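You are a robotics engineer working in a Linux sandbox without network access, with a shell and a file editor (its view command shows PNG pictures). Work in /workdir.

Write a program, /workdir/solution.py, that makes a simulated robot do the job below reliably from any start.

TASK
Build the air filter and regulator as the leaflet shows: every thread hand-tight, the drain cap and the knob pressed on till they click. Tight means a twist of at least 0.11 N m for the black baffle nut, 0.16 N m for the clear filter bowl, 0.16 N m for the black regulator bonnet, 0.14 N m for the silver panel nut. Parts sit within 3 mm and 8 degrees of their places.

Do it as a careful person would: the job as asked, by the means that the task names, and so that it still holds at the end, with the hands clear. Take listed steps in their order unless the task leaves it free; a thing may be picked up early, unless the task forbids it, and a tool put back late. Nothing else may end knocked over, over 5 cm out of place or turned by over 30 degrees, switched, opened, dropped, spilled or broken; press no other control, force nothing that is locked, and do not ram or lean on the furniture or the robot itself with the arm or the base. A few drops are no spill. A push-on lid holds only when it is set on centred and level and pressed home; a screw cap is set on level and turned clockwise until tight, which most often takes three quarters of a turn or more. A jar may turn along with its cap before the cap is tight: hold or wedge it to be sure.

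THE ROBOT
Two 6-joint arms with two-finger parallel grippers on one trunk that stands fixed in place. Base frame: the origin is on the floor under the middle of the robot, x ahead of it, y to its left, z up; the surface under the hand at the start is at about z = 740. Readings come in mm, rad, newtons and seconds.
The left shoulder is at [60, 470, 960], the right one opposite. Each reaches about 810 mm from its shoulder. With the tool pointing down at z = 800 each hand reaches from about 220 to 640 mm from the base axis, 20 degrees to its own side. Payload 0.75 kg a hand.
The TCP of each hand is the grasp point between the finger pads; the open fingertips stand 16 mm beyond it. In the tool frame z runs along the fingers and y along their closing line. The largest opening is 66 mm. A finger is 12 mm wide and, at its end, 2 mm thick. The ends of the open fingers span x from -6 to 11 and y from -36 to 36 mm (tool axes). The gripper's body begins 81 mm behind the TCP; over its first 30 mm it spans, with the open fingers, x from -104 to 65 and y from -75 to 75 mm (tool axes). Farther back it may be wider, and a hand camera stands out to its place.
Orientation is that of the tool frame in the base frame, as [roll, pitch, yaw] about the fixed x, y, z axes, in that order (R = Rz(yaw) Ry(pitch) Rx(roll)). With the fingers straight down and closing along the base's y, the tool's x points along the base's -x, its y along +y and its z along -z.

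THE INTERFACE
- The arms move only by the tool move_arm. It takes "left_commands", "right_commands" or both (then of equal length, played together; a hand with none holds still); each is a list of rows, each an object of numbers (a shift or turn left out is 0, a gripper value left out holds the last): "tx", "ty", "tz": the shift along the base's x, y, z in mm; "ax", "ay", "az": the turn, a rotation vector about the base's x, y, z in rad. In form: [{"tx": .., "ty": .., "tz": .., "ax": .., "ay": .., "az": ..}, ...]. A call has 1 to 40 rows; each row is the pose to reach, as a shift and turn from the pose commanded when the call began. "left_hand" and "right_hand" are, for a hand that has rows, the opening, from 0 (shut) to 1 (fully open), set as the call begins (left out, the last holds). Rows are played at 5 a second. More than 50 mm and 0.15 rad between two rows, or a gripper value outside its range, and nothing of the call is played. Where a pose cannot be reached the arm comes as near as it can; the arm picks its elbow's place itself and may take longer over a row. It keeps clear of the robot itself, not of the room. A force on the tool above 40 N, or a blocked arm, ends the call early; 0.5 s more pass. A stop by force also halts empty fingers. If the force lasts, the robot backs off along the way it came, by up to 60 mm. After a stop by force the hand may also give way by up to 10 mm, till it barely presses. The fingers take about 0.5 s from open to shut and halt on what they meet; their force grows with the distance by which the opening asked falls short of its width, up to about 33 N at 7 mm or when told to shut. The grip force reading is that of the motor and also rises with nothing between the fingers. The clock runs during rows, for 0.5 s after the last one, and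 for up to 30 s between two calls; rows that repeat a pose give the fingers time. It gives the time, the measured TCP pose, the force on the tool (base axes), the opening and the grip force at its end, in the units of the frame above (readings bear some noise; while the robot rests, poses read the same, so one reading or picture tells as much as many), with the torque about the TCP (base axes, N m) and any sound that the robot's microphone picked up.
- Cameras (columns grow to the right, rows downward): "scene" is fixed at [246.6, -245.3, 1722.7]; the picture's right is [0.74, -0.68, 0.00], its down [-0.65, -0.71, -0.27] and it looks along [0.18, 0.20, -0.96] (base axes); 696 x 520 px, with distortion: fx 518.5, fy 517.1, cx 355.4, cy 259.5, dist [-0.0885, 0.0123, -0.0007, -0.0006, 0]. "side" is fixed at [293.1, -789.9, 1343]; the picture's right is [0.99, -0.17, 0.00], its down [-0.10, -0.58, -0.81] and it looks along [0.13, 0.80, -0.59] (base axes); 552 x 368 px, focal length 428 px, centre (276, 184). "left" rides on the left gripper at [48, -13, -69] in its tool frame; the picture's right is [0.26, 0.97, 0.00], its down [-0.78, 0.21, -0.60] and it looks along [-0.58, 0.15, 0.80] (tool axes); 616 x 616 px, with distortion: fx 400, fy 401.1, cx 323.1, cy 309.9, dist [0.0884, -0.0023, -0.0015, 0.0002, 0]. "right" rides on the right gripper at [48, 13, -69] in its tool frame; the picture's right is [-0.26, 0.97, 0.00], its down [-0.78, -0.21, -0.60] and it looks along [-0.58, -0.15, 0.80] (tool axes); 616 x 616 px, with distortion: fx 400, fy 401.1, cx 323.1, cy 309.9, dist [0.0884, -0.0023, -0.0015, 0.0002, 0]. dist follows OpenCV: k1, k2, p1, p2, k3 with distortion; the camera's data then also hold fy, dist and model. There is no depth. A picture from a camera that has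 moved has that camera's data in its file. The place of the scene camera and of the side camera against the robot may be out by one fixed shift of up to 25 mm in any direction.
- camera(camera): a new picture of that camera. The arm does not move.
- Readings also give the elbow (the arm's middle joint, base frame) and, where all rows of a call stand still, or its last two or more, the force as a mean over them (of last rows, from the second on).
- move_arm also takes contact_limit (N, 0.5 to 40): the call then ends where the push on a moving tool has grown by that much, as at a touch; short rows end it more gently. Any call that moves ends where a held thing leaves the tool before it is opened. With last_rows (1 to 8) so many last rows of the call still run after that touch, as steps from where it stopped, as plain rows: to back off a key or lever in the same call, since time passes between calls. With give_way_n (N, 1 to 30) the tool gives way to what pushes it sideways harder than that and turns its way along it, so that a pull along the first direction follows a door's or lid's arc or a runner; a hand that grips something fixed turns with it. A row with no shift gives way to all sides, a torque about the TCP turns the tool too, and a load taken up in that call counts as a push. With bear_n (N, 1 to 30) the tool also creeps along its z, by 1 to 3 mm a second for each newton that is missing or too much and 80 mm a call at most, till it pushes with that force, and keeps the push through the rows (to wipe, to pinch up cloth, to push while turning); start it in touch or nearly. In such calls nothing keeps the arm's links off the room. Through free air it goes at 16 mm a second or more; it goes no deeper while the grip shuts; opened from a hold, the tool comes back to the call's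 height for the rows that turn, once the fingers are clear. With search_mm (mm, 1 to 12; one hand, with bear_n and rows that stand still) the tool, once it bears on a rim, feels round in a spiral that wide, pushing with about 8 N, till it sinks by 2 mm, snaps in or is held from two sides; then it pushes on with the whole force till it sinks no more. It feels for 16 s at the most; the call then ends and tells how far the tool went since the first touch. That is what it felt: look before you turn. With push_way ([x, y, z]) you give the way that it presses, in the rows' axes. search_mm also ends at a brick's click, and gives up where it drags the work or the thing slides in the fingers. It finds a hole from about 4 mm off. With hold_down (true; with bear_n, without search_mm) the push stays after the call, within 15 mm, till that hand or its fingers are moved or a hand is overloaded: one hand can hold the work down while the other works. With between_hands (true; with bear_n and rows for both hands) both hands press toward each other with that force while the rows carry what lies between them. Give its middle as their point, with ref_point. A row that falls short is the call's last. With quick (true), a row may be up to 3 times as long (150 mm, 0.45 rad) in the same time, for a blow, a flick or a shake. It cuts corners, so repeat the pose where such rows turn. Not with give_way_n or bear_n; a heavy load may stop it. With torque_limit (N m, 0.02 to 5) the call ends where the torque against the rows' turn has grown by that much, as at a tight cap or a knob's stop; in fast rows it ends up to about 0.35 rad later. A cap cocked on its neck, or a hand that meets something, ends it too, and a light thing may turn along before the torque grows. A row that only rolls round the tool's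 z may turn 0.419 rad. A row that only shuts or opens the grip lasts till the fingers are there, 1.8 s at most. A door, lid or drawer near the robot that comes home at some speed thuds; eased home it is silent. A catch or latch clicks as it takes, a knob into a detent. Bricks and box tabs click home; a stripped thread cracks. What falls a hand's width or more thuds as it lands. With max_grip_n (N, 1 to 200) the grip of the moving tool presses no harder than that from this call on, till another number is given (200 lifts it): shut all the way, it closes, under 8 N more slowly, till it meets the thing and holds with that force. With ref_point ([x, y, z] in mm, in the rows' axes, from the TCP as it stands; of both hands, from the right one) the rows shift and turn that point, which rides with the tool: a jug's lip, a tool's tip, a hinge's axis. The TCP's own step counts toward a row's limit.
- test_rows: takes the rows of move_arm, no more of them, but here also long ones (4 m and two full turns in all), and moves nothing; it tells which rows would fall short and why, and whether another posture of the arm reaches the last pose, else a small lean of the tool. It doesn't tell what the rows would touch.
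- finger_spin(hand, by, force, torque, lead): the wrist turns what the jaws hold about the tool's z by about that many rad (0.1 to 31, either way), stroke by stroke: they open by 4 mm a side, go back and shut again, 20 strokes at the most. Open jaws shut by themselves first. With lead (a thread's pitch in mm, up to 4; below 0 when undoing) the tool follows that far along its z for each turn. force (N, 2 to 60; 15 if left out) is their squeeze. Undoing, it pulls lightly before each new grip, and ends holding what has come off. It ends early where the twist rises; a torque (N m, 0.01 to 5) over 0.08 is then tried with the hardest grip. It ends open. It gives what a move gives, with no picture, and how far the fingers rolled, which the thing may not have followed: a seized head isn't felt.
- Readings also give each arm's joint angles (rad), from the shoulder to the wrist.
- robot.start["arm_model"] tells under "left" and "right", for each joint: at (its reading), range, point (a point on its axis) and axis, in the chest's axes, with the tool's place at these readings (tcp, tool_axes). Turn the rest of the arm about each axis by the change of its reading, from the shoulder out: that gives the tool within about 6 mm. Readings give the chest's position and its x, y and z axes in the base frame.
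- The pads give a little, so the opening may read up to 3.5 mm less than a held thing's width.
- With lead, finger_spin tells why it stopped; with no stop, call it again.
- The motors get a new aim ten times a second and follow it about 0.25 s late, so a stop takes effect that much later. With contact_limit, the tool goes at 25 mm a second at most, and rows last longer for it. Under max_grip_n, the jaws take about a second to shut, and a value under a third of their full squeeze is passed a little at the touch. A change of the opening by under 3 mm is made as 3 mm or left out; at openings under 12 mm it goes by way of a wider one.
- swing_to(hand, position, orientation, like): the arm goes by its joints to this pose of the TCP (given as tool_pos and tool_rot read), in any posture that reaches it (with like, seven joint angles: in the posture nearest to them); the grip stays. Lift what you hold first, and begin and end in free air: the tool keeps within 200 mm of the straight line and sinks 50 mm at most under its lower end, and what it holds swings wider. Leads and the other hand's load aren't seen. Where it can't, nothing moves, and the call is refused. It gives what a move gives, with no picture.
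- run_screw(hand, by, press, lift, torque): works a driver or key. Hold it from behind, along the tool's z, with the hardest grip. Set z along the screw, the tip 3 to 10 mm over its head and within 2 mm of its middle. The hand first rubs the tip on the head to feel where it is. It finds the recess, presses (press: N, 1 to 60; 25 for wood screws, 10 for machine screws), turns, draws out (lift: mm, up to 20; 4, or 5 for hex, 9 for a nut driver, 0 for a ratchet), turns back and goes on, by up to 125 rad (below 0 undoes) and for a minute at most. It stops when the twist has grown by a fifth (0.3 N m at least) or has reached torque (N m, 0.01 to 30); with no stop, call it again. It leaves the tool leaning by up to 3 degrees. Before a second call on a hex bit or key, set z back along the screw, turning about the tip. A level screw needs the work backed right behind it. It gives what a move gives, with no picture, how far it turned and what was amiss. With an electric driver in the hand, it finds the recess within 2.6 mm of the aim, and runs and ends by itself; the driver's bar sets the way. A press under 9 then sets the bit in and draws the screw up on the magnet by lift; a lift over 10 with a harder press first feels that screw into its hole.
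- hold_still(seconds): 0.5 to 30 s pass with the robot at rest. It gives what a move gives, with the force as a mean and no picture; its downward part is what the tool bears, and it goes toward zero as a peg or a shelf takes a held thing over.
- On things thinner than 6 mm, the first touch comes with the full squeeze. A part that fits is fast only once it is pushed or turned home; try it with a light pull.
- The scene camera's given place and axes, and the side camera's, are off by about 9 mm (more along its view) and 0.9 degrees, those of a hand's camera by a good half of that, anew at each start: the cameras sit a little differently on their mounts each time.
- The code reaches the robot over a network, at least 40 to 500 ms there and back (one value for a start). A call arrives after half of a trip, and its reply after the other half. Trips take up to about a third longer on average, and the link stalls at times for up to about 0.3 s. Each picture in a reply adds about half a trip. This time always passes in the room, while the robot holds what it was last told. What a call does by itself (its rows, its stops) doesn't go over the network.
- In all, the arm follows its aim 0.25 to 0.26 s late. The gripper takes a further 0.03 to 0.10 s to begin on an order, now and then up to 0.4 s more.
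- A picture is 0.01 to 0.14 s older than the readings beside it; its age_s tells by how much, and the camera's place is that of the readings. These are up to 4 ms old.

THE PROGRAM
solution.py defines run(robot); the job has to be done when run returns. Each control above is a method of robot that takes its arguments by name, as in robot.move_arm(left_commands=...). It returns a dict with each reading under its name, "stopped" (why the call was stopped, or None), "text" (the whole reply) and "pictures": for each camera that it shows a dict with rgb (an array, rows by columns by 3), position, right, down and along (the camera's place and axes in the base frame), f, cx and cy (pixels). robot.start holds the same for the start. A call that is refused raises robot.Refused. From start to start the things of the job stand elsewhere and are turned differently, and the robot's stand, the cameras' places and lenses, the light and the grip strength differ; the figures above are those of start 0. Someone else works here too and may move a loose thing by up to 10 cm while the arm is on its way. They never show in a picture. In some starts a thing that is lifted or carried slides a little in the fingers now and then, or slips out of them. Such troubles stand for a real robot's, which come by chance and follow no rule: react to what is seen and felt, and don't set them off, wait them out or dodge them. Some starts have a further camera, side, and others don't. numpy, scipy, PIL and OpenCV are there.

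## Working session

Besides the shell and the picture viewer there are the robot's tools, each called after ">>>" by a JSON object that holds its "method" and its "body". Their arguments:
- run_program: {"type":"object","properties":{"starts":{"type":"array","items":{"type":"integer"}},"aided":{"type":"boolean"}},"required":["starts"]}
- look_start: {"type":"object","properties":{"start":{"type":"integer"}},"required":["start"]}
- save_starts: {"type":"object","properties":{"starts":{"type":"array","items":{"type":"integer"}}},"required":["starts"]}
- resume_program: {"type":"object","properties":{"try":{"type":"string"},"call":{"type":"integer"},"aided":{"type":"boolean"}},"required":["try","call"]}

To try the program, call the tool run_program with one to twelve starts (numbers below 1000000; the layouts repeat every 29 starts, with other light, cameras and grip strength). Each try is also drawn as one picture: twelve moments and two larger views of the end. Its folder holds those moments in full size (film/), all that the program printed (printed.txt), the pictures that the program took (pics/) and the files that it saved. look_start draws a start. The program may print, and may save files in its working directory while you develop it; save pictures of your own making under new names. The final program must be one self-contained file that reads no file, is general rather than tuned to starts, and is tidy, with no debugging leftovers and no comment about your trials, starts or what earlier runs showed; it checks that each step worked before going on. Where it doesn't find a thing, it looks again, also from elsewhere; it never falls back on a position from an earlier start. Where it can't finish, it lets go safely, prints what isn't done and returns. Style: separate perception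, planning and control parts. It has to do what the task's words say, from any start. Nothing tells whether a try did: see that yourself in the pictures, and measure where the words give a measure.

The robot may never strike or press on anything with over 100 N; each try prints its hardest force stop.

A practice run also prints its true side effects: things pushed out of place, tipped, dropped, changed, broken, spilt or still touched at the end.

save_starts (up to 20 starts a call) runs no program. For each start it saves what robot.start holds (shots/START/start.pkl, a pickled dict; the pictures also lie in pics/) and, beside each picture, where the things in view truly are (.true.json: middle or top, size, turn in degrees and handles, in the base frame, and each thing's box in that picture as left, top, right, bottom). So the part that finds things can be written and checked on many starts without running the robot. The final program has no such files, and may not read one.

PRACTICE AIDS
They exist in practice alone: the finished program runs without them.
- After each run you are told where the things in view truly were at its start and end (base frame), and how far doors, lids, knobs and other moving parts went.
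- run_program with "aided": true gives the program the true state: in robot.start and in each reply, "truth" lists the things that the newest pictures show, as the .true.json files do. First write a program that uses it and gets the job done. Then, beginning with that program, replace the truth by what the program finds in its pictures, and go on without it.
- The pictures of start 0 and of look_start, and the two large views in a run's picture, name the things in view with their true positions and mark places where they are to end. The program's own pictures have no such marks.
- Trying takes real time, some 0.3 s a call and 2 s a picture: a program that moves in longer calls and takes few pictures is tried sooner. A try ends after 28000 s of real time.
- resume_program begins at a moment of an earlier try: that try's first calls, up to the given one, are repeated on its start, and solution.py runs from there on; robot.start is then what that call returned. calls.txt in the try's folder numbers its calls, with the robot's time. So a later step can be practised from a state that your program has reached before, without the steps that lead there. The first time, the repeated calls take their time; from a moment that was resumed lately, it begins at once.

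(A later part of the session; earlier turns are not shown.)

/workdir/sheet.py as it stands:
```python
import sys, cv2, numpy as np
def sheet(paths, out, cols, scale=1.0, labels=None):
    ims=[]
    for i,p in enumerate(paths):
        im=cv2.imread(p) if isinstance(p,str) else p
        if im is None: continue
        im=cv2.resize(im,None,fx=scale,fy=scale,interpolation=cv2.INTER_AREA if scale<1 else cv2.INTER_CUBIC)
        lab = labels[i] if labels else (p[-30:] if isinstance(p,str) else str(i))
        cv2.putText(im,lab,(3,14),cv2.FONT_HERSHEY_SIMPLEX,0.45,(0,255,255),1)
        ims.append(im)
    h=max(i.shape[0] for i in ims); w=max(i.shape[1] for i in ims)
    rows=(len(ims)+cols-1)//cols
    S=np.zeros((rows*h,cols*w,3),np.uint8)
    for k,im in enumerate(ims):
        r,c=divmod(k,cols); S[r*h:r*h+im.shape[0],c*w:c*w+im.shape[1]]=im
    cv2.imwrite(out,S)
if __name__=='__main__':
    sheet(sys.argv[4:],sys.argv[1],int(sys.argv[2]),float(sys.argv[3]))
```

View /workdir/v/a.png

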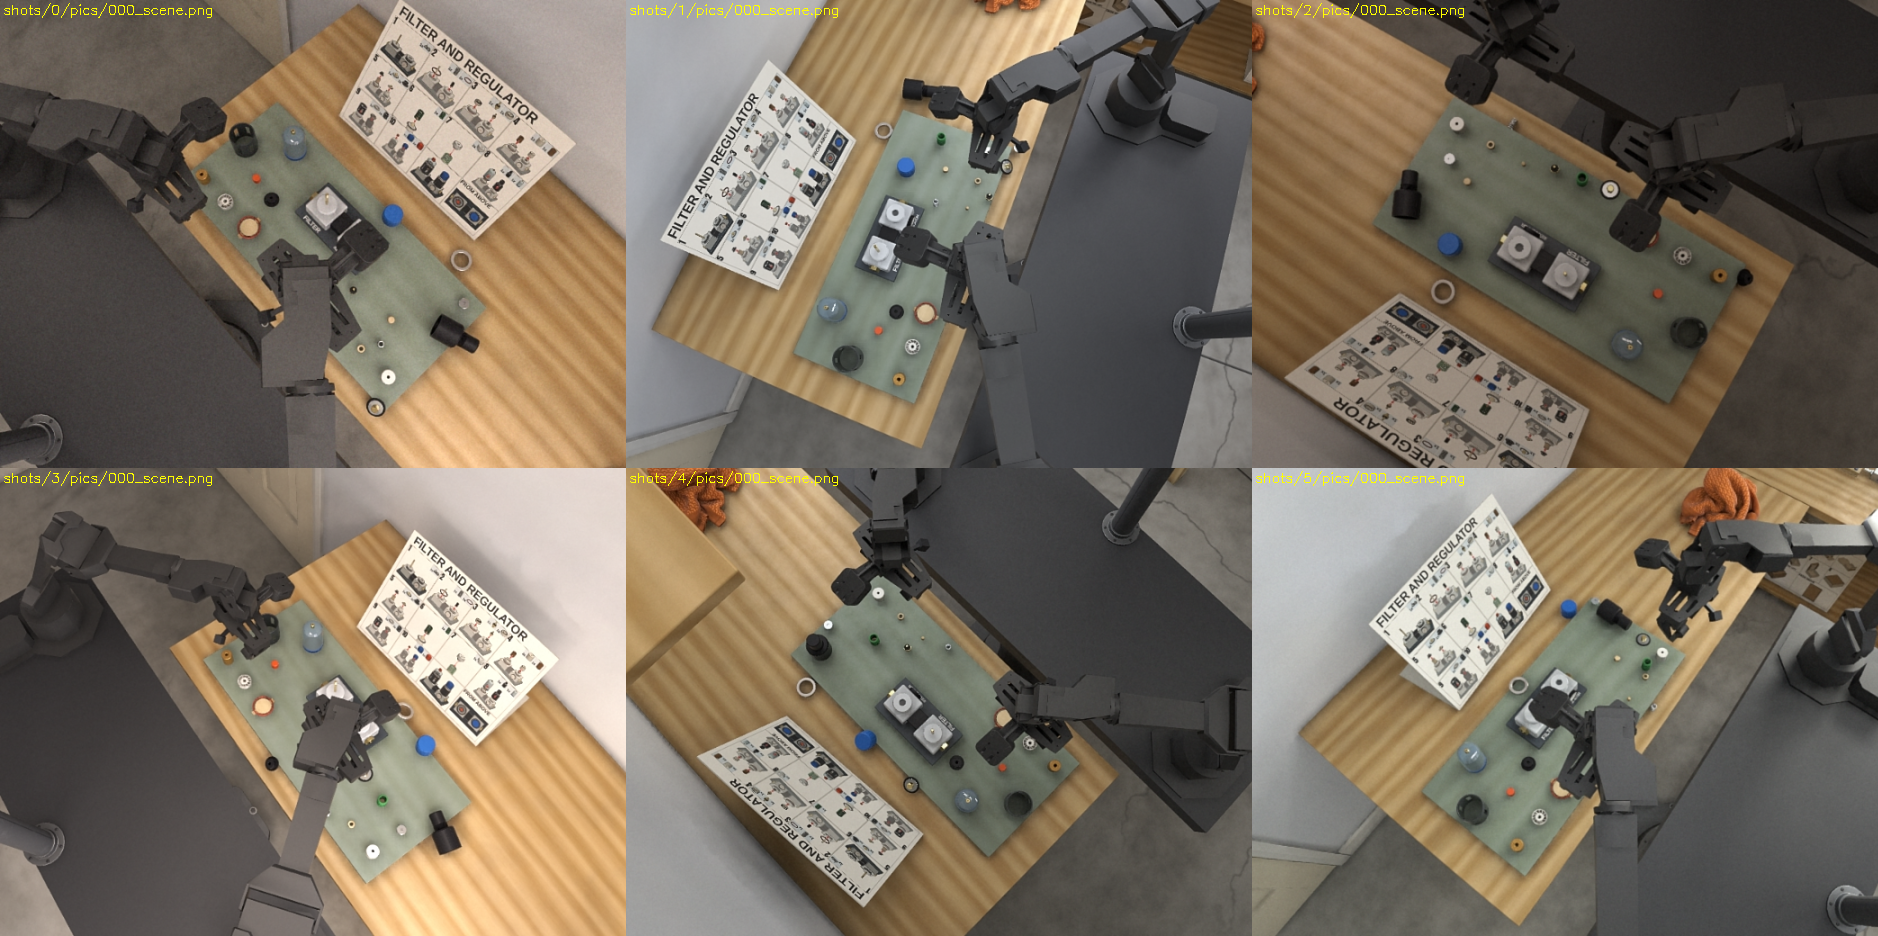

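```bash
cd /workdir; python3 - <<'E'
import json,glob
import numpy as np
T={}
for s in range(29):
    th={}
    for f in glob.glob(f'shots/{s}/pics/*.true.json'):
        for t in json.load(open(f))['things']: th[t['name']]=t
    T[s]=th
names=list(T[0])
for n in names:
    print('==',n)
    print('; '.join(f"{s}:{int(T[s][n]['centre'][0])},{int(T[s][n]['centre'][1])},{int(T[s][n]['centre'][2])}"+(f" T{T[s][n]['tilt']} y{int(T[s][n]['yaw'])}" if T[s][n]['tilt'] else '') for s in range(29) if n in T[s]))
    print(set(tuple(T[s][n]['size']) for s in range(29) if n in T[s]))
print([ (s,T[s]['red bowl seal']['yaw']) for s in range(29)])
E
```

```text
== red bowl seal
0:345,70,761; 1:345,170,761; 2:345,170,761; 3:345,20,761; 4:295,120,761; 5:395,120,761; 6:395,170,761; 7:345,120,761; 8:345,20,761; 9:345,120,761; 10:395,20,761; 11:345,120,761; 12:345,120,761; 13:345,120,761; 14:345,170,761; 15:345,120,761; 16:395,20,761; 17:395,120,761; 18:345,70,761; 19:345,120,761; 20:345,70,761; 21:395,120,761; 22:345,70,761; 23:345,70,761; 24:345,70,761; 25:395,120,761; 26:345,70,761; 27:395,120,761; 28:345,170,761
{(50.0, 50.0, 5.0)}
== white swirl vane
0:345,150,758; 1:345,250,758; 2:345,250,758; 3:345,100,758; 4:295,200,758; 5:395,200,758; 6:395,250,758; 7:345,200,758; 8:345,100,758; 9:345,200,758; 10:395,100,758; 11:345,200,758; 12:345,200,758; 13:345,200,758; 14:345,250,758; 15:345,200,758; 16:395,100,758; 17:395,200,758; 18:345,150,758; 19:345,200,758; 20:345,150,758; 21:395,200,758; 22:345,150,758; 23:345,150,758; 24:345,150,758; 25:395,200,758; 26:345,150,758; 27:395,200,758; 28:345,250,758
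{(33.0, 31.0, 12.0)}
== bronze filter element
0:345,225,768; 1:345,325,768; 2:345,325,768; 3:345,175,768; 4:295,275,768; 5:395,275,768; 6:395,325,768; 7:345,275,768; 8:345,175,768; 9:345,275,768; 10:395,175,768; 11:345,275,768; 12:345,275,768; 13:345,275,768; 14:345,325,768; 15:345,275,768; 16:395,175,768; 17:395,275,768; 18:345,225,768; 19:345,275,768; 20:345,225,768; 21:395,275,768; 22:345,225,768; 23:345,225,768; 24:345,225,768; 25:395,275,768; 26:345,225,768; 27:395,275,768; 28:345,325,768
{(26.0, 25.0, 32.0)}
== black bowl guard
0:465,225,782; 1:465,325,782; 2:465,325,782; 3:465,175,782; 4:415,275,782; 5:515,275,782; 6:515,325,782; 7:465,275,782; 8:465,175,782; 9:465,275,782; 10:515,175,782; 11:465,275,782; 12:465,275,782; 13:465,275,782; 14:465,325,782; 15:465,275,782; 16:515,175,782; 17:515,275,782; 18:465,225,782; 19:465,275,782; 20:465,225,782; 21:515,275,782; 22:465,225,782; 23:465,225,782; 24:465,225,782; 25:515,275,782; 26:465,225,782; 27:515,275,782; 28:465,325,782
{(57.0, 57.0, 60.0)}
== small valve spring
0:379,-295,763; 1:420,-84,763; 2:284,-164,746 T90 y89; 3:317,-275,763; 4:270,-90,763; 5:335,-169,751; 6:446,-103,763; 7:394,-213,763; 8:352,-190,763; 9:305,-94,763; 10:461,-265,763; 11:277,-105,751; 12:362,-213,763; 13:399,-88,763; 14:276,-187,751; 15:392,-174,763; 16:385,-294,763; 17:351,-84,763; 18:312,-122,763; 19:322,-79,763; 20:387,-226,763; 21:468,-171,763; 22:278,-193,751; 23:309,-272,763; 24:321,-202,763; 25:402,-95,763; 26:305,-233,763; 27:376,-246,763; 28:410,-41,763
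{(13.0, 13.0, 22.0)}
== brass poppet
0:414,-179,767; 1:305,-144,767; 2:324,-42,767; 3:376,-194,767; 4:338,-157,767; 5:362,-112,767; 6:316,-128,748 T90 y-99; 7:315,-137,767; 8:272,-314,748 T90 y96; 9:297,-213,767; 10:370,-227,767; 11:373,-144,767; 12:369,-82,767; 13:316,-182,767; 14:390,-51,767; 15:274,-197,748 T90 y-81; 16:347,-184,767; 17:426,-140,767; 18:355,-212,767; 19:381,-187,767; 20:362,-222,760 T90 y48; 21:426,-211,767; 22:352,-150,767; 23:327,-165,767; 24:279,-219,755; 25:380,-193,767; 26:341,-183,767; 27:434,-160,767; 28:390,-91,767
{(16.0, 16.0, 30.0)}
== white valve seat
0:345,-350,763; 1:345,-250,763; 2:345,-250,763; 3:345,-400,763; 4:295,-300,763; 5:395,-300,763; 6:395,-250,763; 7:345,-300,763; 8:345,-400,763; 9:345,-300,763; 10:395,-400,763; 11:345,-300,763; 12:345,-300,763; 13:345,-300,763; 14:345,-250,763; 15:345,-300,763; 16:395,-400,763; 17:395,-300,763; 18:345,-350,763; 19:345,-300,763; 20:345,-350,763; 21:395,-300,763; 22:345,-350,763; 23:345,-350,763; 24:345,-350,763; 25:395,-300,763; 26:345,-350,763; 27:395,-300,763; 28:345,-250,763
{(28.0, 28.0, 23.0)}
== black diaphragm
0:285,-377,755 T28 y-58; 1:288,-240,757 T32 y-82; 2:303,69,759; 3:440,-250,759; 4:557,77,755 T25 y56; 5:458,-315,759; 6:346,48,759; 7:281,-18,754 T22 y33; 8:414,14,759; 9:410,-308,759; 10:629,-86,759; 11:493,129,759; 12:437,-197,759; 13:334,-37,759; 14:420,-273,759; 15:440,-150,759; 16:633,-45,759; 17:490,-150,759; 18:477,87,759; 19:334,53,759; 20:582,31,759; 21:349,-18,759; 22:287,-78,756 T31 y-17; 23:584,-372,759; 24:411,-316,759; 25:490,-150,759; 26:435,-247,759; 27:490,-150,759; 28:314,-7,759
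{(39.0, 37.0, 15.0)}
== green main spring
0:308,-112,768; 1:468,-244,768; 2:316,14,768; 3:430,-325,768; 4:380,-225,768; 5:410,-250,768; 6:349,-243,768; 7:281,-301,756; 8:433,-399,768; 9:570,14,768; 10:480,-325,768; 11:434,-190,768; 12:435,-307,768; 13:274,-301,751 T90 y-93; 14:430,-175,768; 15:400,-294,768; 16:315,-65,751 T90 y-81; 17:446,-250,768; 18:382,-307,768; 19:367,-252,768; 20:607,-47,756; 21:431,-380,751 T90 y0; 22:272,-397,751 T90 y-79; 23:433,-251,768; 24:328,-33,768; 25:453,83,768; 26:322,-49,768; 27:438,-374,751 T90 y-179; 28:341,-206,768
{(22.0, 21.0, 32.0)}
== steel spring button
0:562,-354,759; 1:281,-297,747; 2:410,-227,759; 3:425,-400,759; 4:432,-329,759; 5:624,-333,759; 6:498,-256,759; 7:495,-306,759; 8:300,-391,759; 9:636,-325,747 T180 y115; 10:379,-135,759; 11:417,-321,759; 12:296,-47,759; 13:416,-270,759; 14:479,-245,759; 15:381,-249,759; 16:382,-145,759; 17:333,-250,747; 18:475,-341,759; 19:299,-274,759; 20:283,-394,747; 21:474,-279,759; 22:529,-409,747; 23:314,-106,759; 24:283,-322,747; 25:642,-293,759; 26:303,-310,759; 27:617,-327,759; 28:282,-218,747
{(22.0, 22.0, 15.0)}
== black baffle nut
0:423,87,759; 1:409,191,759; 2:319,376,755 T29 y75; 3:281,-106,754 T24 y-33; 4:445,114,759; 5:490,120,759; 6:601,330,759; 7:297,198,759; 8:317,-48,759; 9:590,66,759; 10:331,60,754 T25 y120; 11:586,287,759; 12:308,30,759; 13:553,281,759; 14:280,6,754 T24 y14; 15:553,322,756 T41 y114; 16:338,75,756 T39 y-19; 17:329,12,753 T22 y64; 18:279,128,754 T23 y-109; 19:329,-29,759; 20:321,-106,759; 21:519,138,759; 22:605,-50,755 T30 y98; 23:603,-15,756 T35 y-47; 24:307,-86,759; 25:339,206,757 T40 y-2; 26:309,-102,759; 27:367,-16,759; 28:581,337,759
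{(34.0, 32.0, 15.0)}
== clear filter bowl
0:540,140,800; 1:540,240,800; 2:540,240,800; 3:540,90,800; 4:490,190,800; 5:590,190,800; 6:590,240,800; 7:540,190,800; 8:540,90,800; 9:540,190,800; 10:590,90,800; 11:540,190,800; 12:540,190,800; 13:540,190,800; 14:540,240,800; 15:540,190,800; 16:590,90,800; 17:590,190,800; 18:540,140,800; 19:540,190,800; 20:540,140,800; 21:590,190,800; 22:540,140,800; 23:540,140,800; 24:540,140,800; 25:590,190,800; 26:540,140,800; 27:590,190,800; 28:540,240,800
{(50.0, 50.0, 96.0)}
== orange drain cap
0:430,145,759; 1:430,245,759; 2:430,245,759; 3:430,95,759; 4:380,195,759; 5:480,195,759; 6:480,245,759; 7:430,195,759; 8:430,95,759; 9:430,195,759; 10:480,95,759; 11:430,195,759; 12:430,195,759; 13:430,195,759; 14:430,245,759; 15:430,195,759; 16:480,95,759; 17:480,195,759; 18:430,145,759; 19:430,195,759; 20:430,145,759; 21:480,195,759; 22:430,145,759; 23:430,145,759; 24:430,145,759; 25:480,195,759; 26:430,145,759; 27:480,195,759; 28:430,245,759
{(18.0, 18.0, 15.0)}
== black regulator bonnet
0:499,-386,778 T90 y-69; 1:567,-356,766 T91 y-77; 2:510,-253,778 T90 y-146; 3:495,-457,767 T89 y-20; 4:485,-300,796; 5:548,-316,778 T90 y175; 6:612,-260,778 T90 y34; 7:588,-328,778 T90 y-3; 8:540,-444,778 T90 y178; 9:490,-308,778 T90 y-103; 10:549,-399,778 T90 y7; 11:564,-359,767 T89 y-94; 12:510,-336,778 T90 y-84; 13:502,-326,778 T90 y109; 14:575,-276,778 T90 y162; 15:499,-293,778 T90 y5; 16:688,-497,766 T91 y-35; 17:635,-332,778 T90 y-159; 18:573,-337,778 T90 y124; 19:606,-5,767 T89 y-14; 20:423,-308,778 T91 y46; 21:554,-312,778 T90 y-93; 22:583,-337,778 T90 y158; 23:502,-396,778 T90 y117; 24:574,-378,778 T90 y171; 25:537,-328,778 T90 y-43; 26:557,-394,778 T90 y-35; 27:467,-392,766 T90 y13; 28:480,-253,778 T90 y-54
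{(53.0, 53.0, 89.0)}
== silver panel nut
0:631,-289,745; 1:619,-222,745; 2:633,-104,745; 3:610,-184,752 T19 y151; 4:571,-260,745; 5:631,-18,757; 6:684,-108,745; 7:624,-76,745; 8:459,-312,757; 9:562,-227,757; 10:729,-381,745; 11:591,-27,757; 12:623,-102,745; 13:591,-79,757; 14:485,-116,757; 15:525,-169,757; 16:675,-178,745; 17:605,-227,757; 18:556,-224,757; 19:586,-226,757; 20:626,-327,745; 21:568,-179,757; 22:488,-311,757; 23:639,-82,745; 24:604,-124,754 T23 y139; 25:674,-108,745; 26:604,-88,754 T24 y49; 27:664,-178,752 T17 y155; 28:611,32,752 T18 y-55
{(46.0, 46.0, 10.0)}
== blue adjusting knob
0:587,-120,767; 1:521,-142,767; 2:550,-135,767; 3:591,-282,767; 4:558,-68,763 T25 y160; 5:669,-275,755; 6:572,-170,767; 7:477,-197,767; 8:634,-212,755; 9:480,-217,767; 10:594,-291,767; 11:535,-271,767; 12:618,-245,761 T17 y112; 13:623,-268,755; 14:631,-178,755; 15:615,-242,761 T19 y72; 16:672,-355,755; 17:610,-156,767; 18:585,-119,767; 19:606,-131,764 T28 y55; 20:587,-193,767; 21:681,-198,755; 22:591,-132,767; 23:630,-189,755; 24:629,-240,755; 25:628,-183,767; 26:631,-203,755; 27:560,-154,767; 28:617,-89,755
{(43.0, 43.0, 31.0)}
[(0, -90.0), (1, -90.0), (2, -90.0), (3, -90.0), (4, -90.0), (5, -90.0), (6, -90.0), (7, -90.0), (8, -90.0), (9, -90.0), (10, -90.0), (11, -90.0), (12, -90.0), (13, -90.0), (14, -90.0), (15, -90.0), (16, -90.0), (17, -90.0), (18, -90.0), (19, -90.0), (20, -90.0), (21, -90.0), (22, -90.0), (23, -90.0), (24, -90.0), (25, -90.0), (26, -90.0), (27, -90.0), (28, -90.0)]
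```

```bash
cd /workdir; cat > solution.py <<'E'
import numpy as np, cv2, json, pickle
from scipy.spatial.transform import Rotation as Rot

def pose(r,h):
    return np.array(r[h+'_tool_pos']), Rot.from_euler('xyz', r[h+'_tool_rot'])

class A:
    def __init__(s, robot):
        s.r=robot; s.last=robot.start
        s.cmd={h:pose(robot.start,h) for h in ('left','right')}
    def go(s,h,p,R,**k):
        p0,R0=s.cmd[h]
        d=np.array(p)-p0; w=(R*R0.inv()).as_rotvec()
        n=int(max(np.linalg.norm(d)/30,np.linalg.norm(w)/0.12))+1
        rows=[dict(zip(('tx','ty','tz','ax','ay','az'),map(float,np.r_[d,w]*(i+1)/n))) for i in range(n)]
        rows.append(rows[-1])
        s.last=s.r.move_arm(**{h+'_commands':rows},**k)
        s.cmd[h]=(np.array(p,float),R)
        print('GO',h,p,R.as_euler('xyz').round(3)); print(s.last['text']); print(list(s.last['pictures']))
        return s.last
DOWN=Rot.from_matrix([[-1,0,0],[0,1,0],[0,0,-1]])
def run(robot):
    a=A(robot)
    print([m for m in dir(robot) if not m.startswith('_')])
    a.go('left',[300,300,1050],DOWN)
    for y in (-50,-200):
      for z in (1020,940):
        a.go('right',[600,y,z],Rot.from_rotvec([0,-0.35,0])*DOWN)
        r=robot.camera(camera='right'); print(r['text'])
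    a.go('right',[420,-90,900],DOWN)
    robot.camera(camera='right')
    a.go('right',[400,-250,1000],DOWN)
    a.go('left',[420,0,920],DOWN)
    robot.camera(camera='left')
    a.go('left',[350,100,850],DOWN)
    robot.camera(camera='left')
    a.go('right',[350,-250,850],DOWN)
    robot.camera(camera='right')
    robot.camera(camera='scene')
E
```

```text
(no output)
```

>>> {"method": "run_program", "body": {"starts": [0], "aided": true}}

```text
start 0: the program ran to its end; ended at 22 s after 19 calls; force stops 0; side effects: none; picture: runs/003_start0/film.png
truly, at the start (base frame, mm): red bowl seal middle [345.0, 70.0, 761.0], turned -90.0 degrees; white swirl vane middle [345.0, 150.0, 758.0], turned -90.0 degrees; bronze filter element middle [345.0, 225.0, 768.0], turned -90.0 degrees; black bowl guard middle [465.0, 225.0, 782.0], turned -90.0 degrees; small valve spring middle [379.0, -295.0, 763.0], turned -123.0 degrees; brass poppet middle [414.0, -179.0, 767.0], turned 104.0 degrees; white valve seat middle [345.0, -350.0, 763.0], turned -90.0 degrees; black diaphragm middle [285.0, -377.0, 755.0], turned -58.0 degrees; green main spring middle [308.0, -112.0, 768.0], turned 42.0 degrees; steel spring button middle [562.0, -354.0, 759.0], turned 127.0 degrees; black baffle nut middle [423.0, 87.0, 759.0], turned -124.0 degrees; clear filter bowl middle [540.0, 140.0, 800.0], turned -90.0 degrees; orange drain cap middle [430.0, 145.0, 759.0], turned -90.0 degrees; black regulator bonnet middle [499.0, -386.0, 778.0], turned -69.0 degrees; silver panel nut middle [631.0, -289.0, 745.0], turned -159.0 degrees; blue adjusting knob middle [587.0, -120.0, 767.0], turned -140.0 degrees
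truly, at the end (base frame, mm): red bowl seal middle [345.0, 70.0, 761.0], turned -90.0 degrees; white swirl vane middle [345.0, 150.0, 758.0], turned -90.0 degrees; bronze filter element middle [345.0, 225.0, 768.0], turned -90.0 degrees; black bowl guard middle [465.0, 225.0, 782.0], turned -90.0 degrees; small valve spring middle [379.0, -295.0, 763.0], turned -123.0 degrees; brass poppet middle [414.0, -179.0, 767.0], turned 104.0 degrees; white valve seat middle [345.0, -350.0, 763.0], turned -90.0 degrees; black diaphragm middle [285.0, -377.0, 755.0], turned -58.0 degrees; green main spring middle [308.0, -112.0, 768.0], turned 42.0 degrees; steel spring button middle [562.0, -354.0, 759.0], turned 127.0 degrees; black baffle nut middle [423.0, 87.0, 759.0], turned -124.0 degrees; clear filter bowl middle [540.0, 140.0, 800.0], turned -90.0 degrees; orange drain cap middle [430.0, 145.0, 759.0], turned -90.0 degrees; black regulator bonnet middle [499.0, -386.0, 778.0], turned -69.0 degrees; silver panel nut middle [631.0, -289.0, 745.0], turned -159.0 degrees; blue adjusting knob middle [587.0, -120.0, 767.0], turned -140.0 degrees
.1, 7.6, 921.3]
left_tool_rot: [-3.136, -0.003, 3.138]
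left_ft_force: [-8.4, 9.3, -1.1]
left_wrist_torque: [-0.2, -0.08, -0.03]
left_grip_width: 66.0
left_grasp_force: 0.2
left_joint angles: [0.913, 1.059, 0.0, 0.288, 0.007, 1.792, 0.909]
left_elbow: [238.3, 239.9, 1055.2]
left hand out of reach, approached as far as the arm can: row 12 (row 12: the arm is stretched; short by 6.0 mm and 0.0 rad)
right_tool_pos: [296.4, -293.0, 1013.6]
right_tool_rot: [-3.138, -0.136, 3.14]
right_ft_force: [7.8, 6.4, 1.0]
right_wrist_torque: [0.16, -0.12, -0.05]
right_grip_width: 66.0
right_grasp_force: 0.1
right_joint angles: [0.593, -0.12, 0.0, 1.871, 0.073, 1.508, 0.586]
right_elbow: [78.9, -457.3, 1265.1]
left joints allow a turn about the tool's z of: [3.84, -2.094]
chest position: [-0.0, 0.0, 960.1]
chest axes: [[1.0, 0.0, 0.0], [0.0, 1.0, 0.0], [0.0, 0.0, 1.0]]
[]
GO left [350, 100, 850] [3.142 0.    3.142]
time_s: 19.3
left_tool_pos: [341.9, 109.1, 841.9]
left_tool_rot: [3.128, -0.017, 3.14]
left_ft_force: [8.3, -10.7, -2.1]
left_wrist_torque: [0.16, 0.15, 0.04]
left_grip_width: 66.0
left_grasp_force: 0.1
left_joint angles: [0.906, 0.524, 0.0, 1.564, 0.007, 1.077, 0.899]
left_elbow: [184.9, 311.1, 1190.0]
right_tool_pos: [296.4, -292.9, 1013.6]
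right_tool_rot: [-3.138, -0.136, 3.14]
right_ft_force: [7.8, 6.0, 1.2]
right_wrist_torque: [0.18, -0.16, -0.02]
right_grip_width: 66.0
right_grasp_force: 0.1
right_joint angles: [0.593, -0.12, 0.0, 1.871, 0.073, 1.508, 0.586]
right_elbow: [78.9, -457.3, 1265.1]
left joints allow a turn about the tool's z of: [3.84, -2.094]
chest position: [-0.0, 0.0, 960.1]
chest axes: [[1.0, 0.0, 0.0], [0.0, 1.0, 0.0], [0.0, 0.0, 1.0]]
[]
GO right [350, -250, 850] [3.142 0.    3.142]
time_s: 21.4
left_tool_pos: [341.6, 109.5, 841.7]
left_tool_rot: [3.128, -0.017, 3.14]
left_ft_force: [7.4, -10.3, -2.2]
left_wrist_torque: [0.18, 0.21, 0.02]
left_grip_width: 66.0
left_grasp_force: 0.1
left_joint angles: [0.906, 0.524, 0.0, 1.567, 0.007, 1.075, 0.899]
left_elbow: [184.0, 311.9, 1190.1]
right_tool_pos: [246.1, -296.9, 873.9]
right_tool_rot: [3.131, -0.113, -3.14]
right_ft_force: [0.7, -0.4, 4.5]
right_wrist_torque: [-0.17, 0.16, 0.1]
right_grip_width: 66.0
right_grasp_force: 0.1
right_joint angles: [0.686, -0.068, 0.0, 2.33, 0.098, 0.965, 0.625]
right_elbow: [90.0, -444.9, 1262.9]
right joints allow a turn about the tool's z of: [2.443, -3.665]
chest position: [-0.0, 0.0, 960.1]
chest axes: [[1.0, 0.0, 0.0], [0.0, 1.0, 0.0], [0.0, 0.0, 1.0]]
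[]
```

```bash
cd /workdir; ls -R runs/003_start0 | head -60; cat runs/003_start0/calls.txt | cut -c1-200; head -c 6000 runs/003_start0/printed.txt
```

```text
runs/003_start0:
calls.txt
film
film.png
pics
printed.txt
solution.py

runs/003_start0/film:
00_0s.png
01_0s.png
02_6s.png
03_6s.png
04_12s.png
05_12s.png
06_17s.png
07_17s.png
08_22s.png
09_22s.png
10_22s.png
11_22s.png

runs/003_start0/pics:
000_left.json
000_left.png
000_right.json
000_right.png
000_scene.json
000_scene.png
000_side.json
000_side.png
003_right.json
003_right.png
006_right.json
006_right.png
008_right.json
008_right.png
010_right.json
010_right.png
013_right.json
013_right.png
017_left.json
017_left.png
019_left.json
019_left.png
021_right.json
021_right.png
022_scene.json
022_scene.png
1 2.4 s move_arm
2 4.6 s move_arm
3 4.7 s camera
4 6.1 s move_arm
5 6.1 s camera
6 8.1 s move_arm
7 8.2 s camera
8 9.6 s move_arm
9 9.6 s camera
10 12.0 s move_arm
11 12.1 s camera
12 14.2 s move_arm
13 17.3 s move_arm
14 17.4 s camera
15 19.3 s move_arm
16 19.4 s camera
17 21.4 s move_arm
18 21.4 s camera
19 21.5 s camera
['Refused', 'start']
GO left [300, 300, 1050] [3.142 0.    3.142]
time_s: 2.4
left_tool_pos: [300.4, 299.9, 1051.4]
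left_tool_rot: [-3.14, -0.012, 3.138]
left_ft_force: [7.0, -6.1, 4.6]
left_wrist_torque: [0.19, 0.18, 0.0]
left_grip_width: 66.0
left_grasp_force: 0.1
left_joint angles: [0.611, -0.206, 0.0, 1.826, 0.009, 1.532, 0.606]
left_elbow: [57.2, 472.0, 1266.1]
right_tool_pos: [309.6, -173.0, 1060.7]
right_tool_rot: [-3.131, -0.007, 3.142]
right_ft_force: [-1.9, -2.5, -1.2]
right_wrist_torque: [0.18, -0.14, 0.0]
right_grip_width: 66.0
right_grasp_force: 0.0
right_joint angles: [0.873, 0.105, 0.0, 1.438, 0.0, 1.611, 0.871]
right_elbow: [118.0, -400.9, 1252.2]
left joints allow a turn about the tool's z of: [3.665, -2.443]
chest position: [-0.0, 0.0, 960.1]
chest axes: [[1.0, 0.0, 0.0], [0.0, 1.0, 0.0], [0.0, 0.0, 1.0]]
[]
GO right [600, -50, 1020] [3.142 0.35  3.142]
time_s: 4.6
left_tool_pos: [300.0, 300.2, 1051.3]
left_tool_rot: [-3.14, -0.012, 3.138]
left_ft_force: [7.0, -6.3, 4.7]
left_wrist_torque: [0.18, 0.21, 0.0]
left_grip_width: 66.0
left_grasp_force: 0.1
left_joint angles: [0.611, -0.208, 0.0, 1.827, 0.009, 1.531, 0.606]
left_elbow: [57.2, 472.0, 1266.1]
right_tool_pos: [493.6, -92.0, 1036.5]
right_tool_rot: [3.133, 0.223, -3.138]
right_ft_force: [-6.0, -6.5, -1.9]
right_wrist_torque: [0.16, -0.07, 0.08]
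right_grip_width: 66.0
right_grasp_force: 0.1
right_joint angles: [0.768, 0.873, 0.0, 0.272, -0.152, 1.826, 0.712]
right_elbow: [253.0, -283.9, 1107.1]
right hand out of reach, approached as far as the arm can: row 8 (row 8: the arm is stretched; short by 28.0 mm and 0.035 rad)
right joints allow a turn about the tool's z of: [2.269, -3.665]
chest position: [-0.0, 0.0, 960.1]
chest axes: [[1.0, 0.0, 0.0], [0.0, 1.0, 0.0], [0.0, 0.0, 1.0]]
[]
taken
GO right [600, -50, 940] [3.142 0.35  3.142]
time_s: 6.1
left_tool_pos: [300.0, 300.2, 1051.3]
left_tool_rot: [-3.14, -0.012, 3.138]
left_ft_force: [7.0, -6.0, 3.7]
left_wrist_torque: [0.15, 0.13, 0.04]
left_grip_width: 66.0
left_grasp_force: 0.1
left_joint angles: [0.611, -0.208, 0.0, 1.827, 0.009, 1.531, 0.606]
left_elbow: [57.2, 472.0, 1266.1]
right_tool_pos: [490.0, -98.3, 924.4]
right_tool_rot: [-3.101, 0.176, -3.13]
right_ft_force: [1.4, 0.9, -4.8]
right_wrist_torque: [-0.13, 0.21, -0.01]
right_grip_width: 66.0
right_grasp_force: 0.1
right_joint angles: [0.764, 0.75, 0.0, 0.88, -0.15, 1.412, 0.771]
right_elbow: [239.1, -297.9, 1139.0]
right joints allow a turn about the tool's z of: [2.269, -3.84]
chest position: [-0.0, 0.0, 960.1]
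chest axes: [[1.0, 0.0, 0.0], [0.0, 1.0, 0.0], [0.0, 0.0, 1.0]]
[]
taken
GO right [600, -200, 1020] [3.142 0.35  3.142]
time_s: 8.1
left_tool_pos: [300.0, 300.2, 1051.3]
left_tool_rot: [-3.14, -0.012, 3.138]
left_ft_force: [7.5, -5.1, 3.8]
left_wrist_torque: [0.19, 0.16, 0.02]
left_grip_width: 66.0
left_grasp_force: 0.1
left_joint angles: [0.611, -0.208, 0.0, 1.827, 0.009, 1.531, 0.606]
left_elbow: [57.2, 472.0, 1266.1]
right_tool_pos: [498.4, -243.8, 1019.9]
right_tool_rot: [-3.131, 0.201, -3.136]
right_ft_force: [11.6, 8.5, 2.2]
right_wrist_torque: [0.11, -0.19, 0.01]
right_grip_width: 66.0
right_grasp_force: 0.1
right_joint angles: [0.518, 0.353, 0.0, 1.237, -0.108, 1.384, 0.525]
right_elbow: [198.2, -391.1, 1221.1]
right joints allow a turn about the tool's z of: [2.443, -3.491]
chest position: [-0.0, 0.0, 960.1]
chest axes: [[1.0, 0.0, 0.0], [0.0, 1.0, 0.0], [0.0, 0.0, 1.0]]
[]
taken
GO right [600, -200, 940] [3.142 0.35  3.142]
time_s: 9.6
left_tool_pos: [300.0, 300.2, 1051.3]
left_tool_rot: [-3.14, -0.012, 3.138]
left_ft_force: [7.5, -5.8, 4.4]
left_wrist_torque: [0.16, 0.19, -0.02]
left_grip_width: 66.0
left_grasp_force: 0.1
left_joint angles: [0.611, -0.208, 0.0, 1.827, 0.009, 1.531, 0.606]
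left_elbow: [57.2, 472.0, 1266.1]
right_tool_pos: [494.3, -246.2, 956.9]
right_tool_rot: [3.136, 0.222, -3.135]
right_ft_force: [3.3, 2.3, 3.8]
right_wrist_torque: [-0.09, 0.23, 0.01]
right_grip_width: 66.0
right_grasp_force: 0.0
right_joint angles: [0.518, 0.346, 0.0, 1.461, -0.113, 1.143, 0.546]
right_elbow: [197.1, -392.0, 1222.0]
right joints allow a turn about the tool's z of: [2.443, -3.491]
chest position: [-0.0, 0.0, 960.1]
chest axes: [[1.0, 0.0, 0.0], [0.0, 1.0, 0.0], [0.0, 0.0, 1.0]]
[]
taken
GO right [420, -90, 900] [3.142 0.    3.142]
time_s: 12.0
left_tool_pos: [300.0, 300.2, 1051.3]
left_tool_rot: [-3.14, -0.012, 3.138]
left_ft_force: [7.2, -5.8, 4.0]
left_wrist_torque: [0.17, 0.2, 0.0]
left_grip_width: 66.0
left_grasp_force: 0.1
left_joint angles: [0.611, -0.208, 0.0, 1.827, 0.009, 1.531, 0.606]
left_elbow: [57.2, 472.0, 1266.1]
right_tool_pos: [317.1, -136.5, 914.6]
right_tool_rot: [3.14, -0.12, 3.141]
right_ft_force: [3.9, 4.4, 0.2]
right_wrist_torque: [0.11, -0.19, 0.0]
right_grip_width: 66.0
right_grasp_force: 0.1
right_joint angles: [0.871, 0.342, 0.0, 1.602, 0.098, 1.276, 0.838]
right_elbow: [160.9, -350.1, 1222.9]
right joints allow a turn about the tool's z of: [2.094, -3.84]
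chest position: [-0.0, 0.0, 960.1]
chest axes: [[1.0, 0.0, 0.0], [0.0, 1.0, 0.0], [0.0, 0.0, 1.0]]
[]
GO right [400, -250, 1000] [3.142 0.    3.142]
time_s: 14.2
left_tool_pos: [300.0, 300.2, 1051.3]
left_tool_rot: [-3.14, -0.012, 3.138]
left_ft_force: [6.5, -5.9, 4.5]
left_wrist_torque: [0.2, 0.21, 0.04]
left_grip_width: 66.0
left_grasp_force: 0.0
left_joint angles: [0.611, -0.208, 0.0, 1.827, 0.009, 1.531, 0.606]
left_elbow: [57.2, 472.0, 1266.1]
right_tool_pos: [296.3, -292.7, 1013.6]
right_tool_rot: [-3.138, -0.136, 3.14]
right_ft_force: [8.8, 6.9, 1.7]
right_wrist_torque: [0.17, -0.13, -0.07]
right_grip_width: 66.0
right_grasp_force: 0.0
right_joint angles: [0.593, -0.12, 0.0, 1.871, 0.075, 1.508, 0.586]
right_elbow: [78.9, -457.3, 1265.1]
right joints allow a turn about the tool's z of: [2.443, -3.491]
chest position: [-0.0, 0.0, 960.1]
chest axes: [[1.0, 0.0, 0.0], [0.0, 1.0, 0.0], [0.0, 0.0, 1.0]]
[]
GO left [420, 0, 920] [3.142 0.    3.142]
time_s: 17.3
left_tool_pos: [416.1, 7.6, 921.3]
left_tool_
```

```bash
cd /workdir; P=runs/003_start0/pics; python3 sheet.py v/a.png 3 1 $P/003_right.png $P/006_right.png $P/010_right.png $P/013_right.png $P/017_left.png $P/019_left.png
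```

```text
(no output)
```

View /workdir/v/a.png

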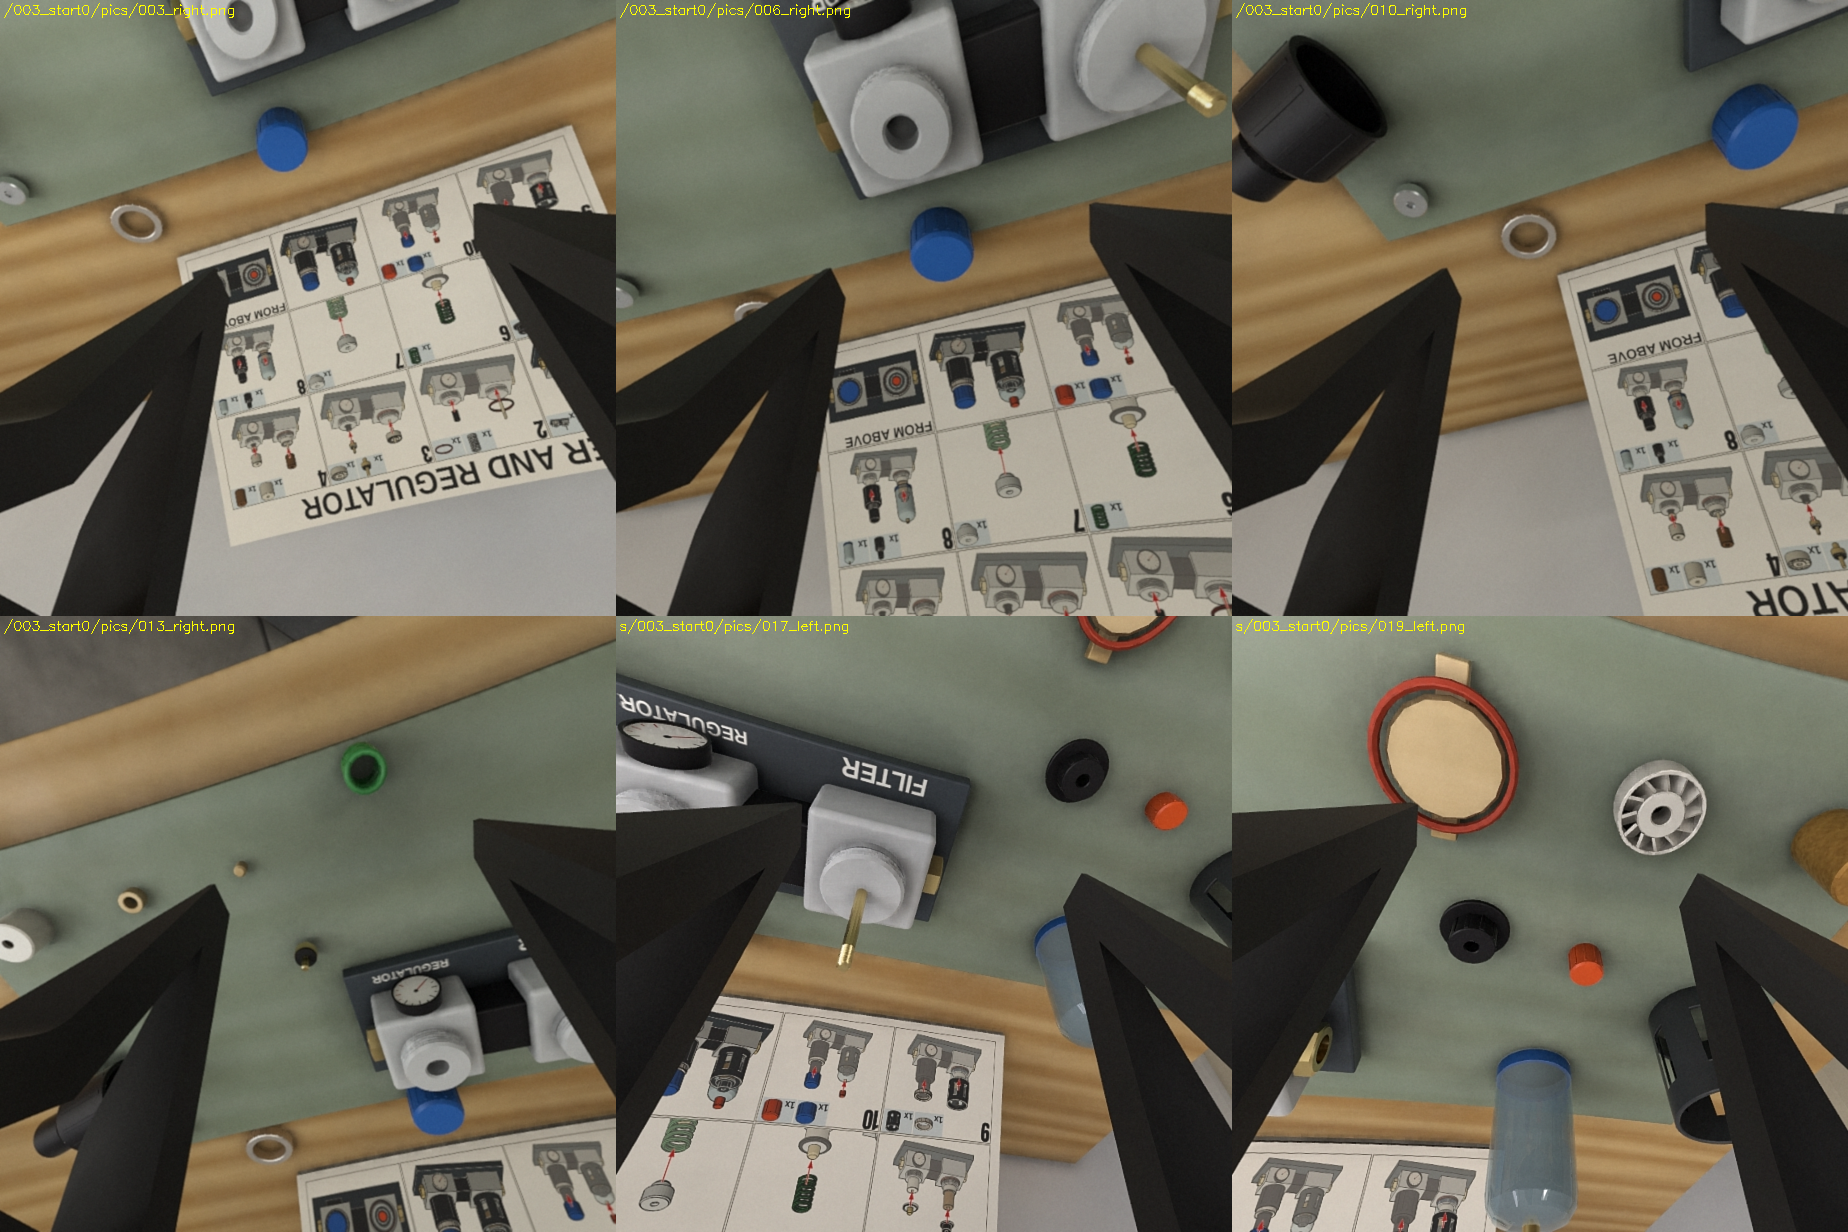

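```bash
cd /workdir; python3 - <<'E'
import pickle,numpy as np
for s in (0,1,2,10,16):
    st=pickle.load(open(f'shots/{s}/start.pkl','rb'))
    for h in ('left','right'):
        m=st['arm_model'][h]; P=np.array(m['point']); 
        print(s,h,P[1],np.linalg.norm(P[3]-P[1]).round(1),np.linalg.norm(P[5]-P[3]).round(1),np.linalg.norm(np.array(m['tcp'])-P[5]).round(1), st['chest position'])
    for c,p in st['pictures'].items(): print('   ',c,p['position'],p['f'],p['cx'],p['cy'],p.get('dist'),p['rgb'].shape)
E
python3 sheet.py v/a.png 3 0.9 shots/{6,10,16,19,20,27}/pics/000_scene.png
```

```text
0 left [ 60. 470.   0.] 305.8 300.1 199.8 [-0.0, 0.0, 960.1]
0 right [  60. -470.    0.] 305.9 300.0 199.7 [-0.0, 0.0, 960.1]
    scene [ 246.6 -245.3 1722.7] 518.5 355.4 259.5 [-0.0885  0.0123 -0.0007 -0.0006  0.    ] (520, 696, 3)
    right [ 263.3 -160.7 1128.4] 400.0 323.1 309.9 [ 0.0884 -0.0023 -0.0015  0.0002  0.    ] (616, 616, 3)
    left [ 228.8   76.6 1134.8] 400.0 323.1 309.9 [ 0.0884 -0.0023 -0.0015  0.0002  0.    ] (616, 616, 3)
    side [ 293.1 -789.9 1343. ] 427.6 276.0 184.0 None (368, 552, 3)
1 left [ 60. 470.   0.] 305.8 300.0 199.7 [-0.1, 0.1, 959.7]
1 right [  60. -470.    0.] 305.9 300.0 199.7 [-0.1, 0.1, 959.7]
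    scene [ 248.8  222.1 1784.4] 495.5 355.4 259.5 [-0.0885  0.0123 -0.0007 -0.0006  0.    ] (520, 696, 3)
    right [ 279.  -127.9 1096.2] 400.0 323.1 309.9 [ 0.0884 -0.0023 -0.0015  0.0002  0.    ] (616, 616, 3)
    left [ 218.9  103.  1144.8] 400.0 323.1 309.9 [ 0.0884 -0.0023 -0.0015  0.0002  0.    ] (616, 616, 3)
    side [ 531.5  671.  1466.6] 434.9 276.0 184.0 None (368, 552, 3)
2 left [ 60. 470.   0.] 305.9 300.0 199.8 [-0.0, -0.0, 959.9]
2 right [  60. -470.    0.] 305.9 300.0 199.8 [-0.0, -0.0, 959.9]
    scene [ 527.4  156.4 1740.6] 592.5 355.4 259.5 [-0.0885  0.0123 -0.0007 -0.0006  0.    ] (520, 696, 3)
    right [ 226.7  -85.6 1134.3] 400.0 323.1 309.9 [ 0.0884 -0.0023 -0.0015  0.0002  0.    ] (616, 616, 3)
    left [ 278.7  125.8 1112. ] 400.0 323.1 309.9 [ 0.0884 -0.0023 -0.0015  0.0002  0.    ] (616, 616, 3)
    side [-172.3 -644.  1701.6] 505.5 276.0 184.0 None (368, 552, 3)
10 left [ 60. 470.   0.] 305.8 300.0 199.8 [-0.0, -0.1, 960.0]
10 right [  60. -470.    0.] 305.9 300.0 199.7 [-0.0, -0.1, 960.0]
    scene [ 629.   -83.5 1799.7] 560.4 355.4 259.5 [-0.0885  0.0123 -0.0007 -0.0006  0.    ] (520, 696, 3)
    right [ 338.7 -223.2 1105.5] 400.0 323.1 309.9 [ 0.0884 -0.0023 -0.0015  0.0002  0.    ] (616, 616, 3)
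    left [ 303.2   36.5 1049.3] 400.0 323.1 309.9 [ 0.0884 -0.0023 -0.0015  0.0002  0.    ] (616, 616, 3)
    side [ 157.1  544.9 1937.2] 505.5 276.0 184.0 None (368, 552, 3)
16 left [ 60. 470.   0.] 305.8 300.0 199.8 [0.1, -0.1, 959.9]
16 right [  60. -470.    0.] 305.8 299.9 199.8 [0.1, -0.1, 959.9]
    scene [ 119.8 -198.4 1796.1] 604.1 355.4 259.5 [-0.0885  0.0123 -0.0007 -0.0006  0.    ] (520, 696, 3)
    right [ 334.6 -246.2 1137.9] 400.0 323.1 309.9 [ 0.0884 -0.0023 -0.0015  0.0002  0.    ] (616, 616, 3)
    left [ 295.2   77.4 1050.3] 400.0 323.1 309.9 [ 0.0884 -0.0023 -0.0015  0.0002  0.    ] (616, 616, 3)
    side [ 183.6 -846.8 1507.8] 505.5 276.0 184.0 None (368, 552, 3)
```

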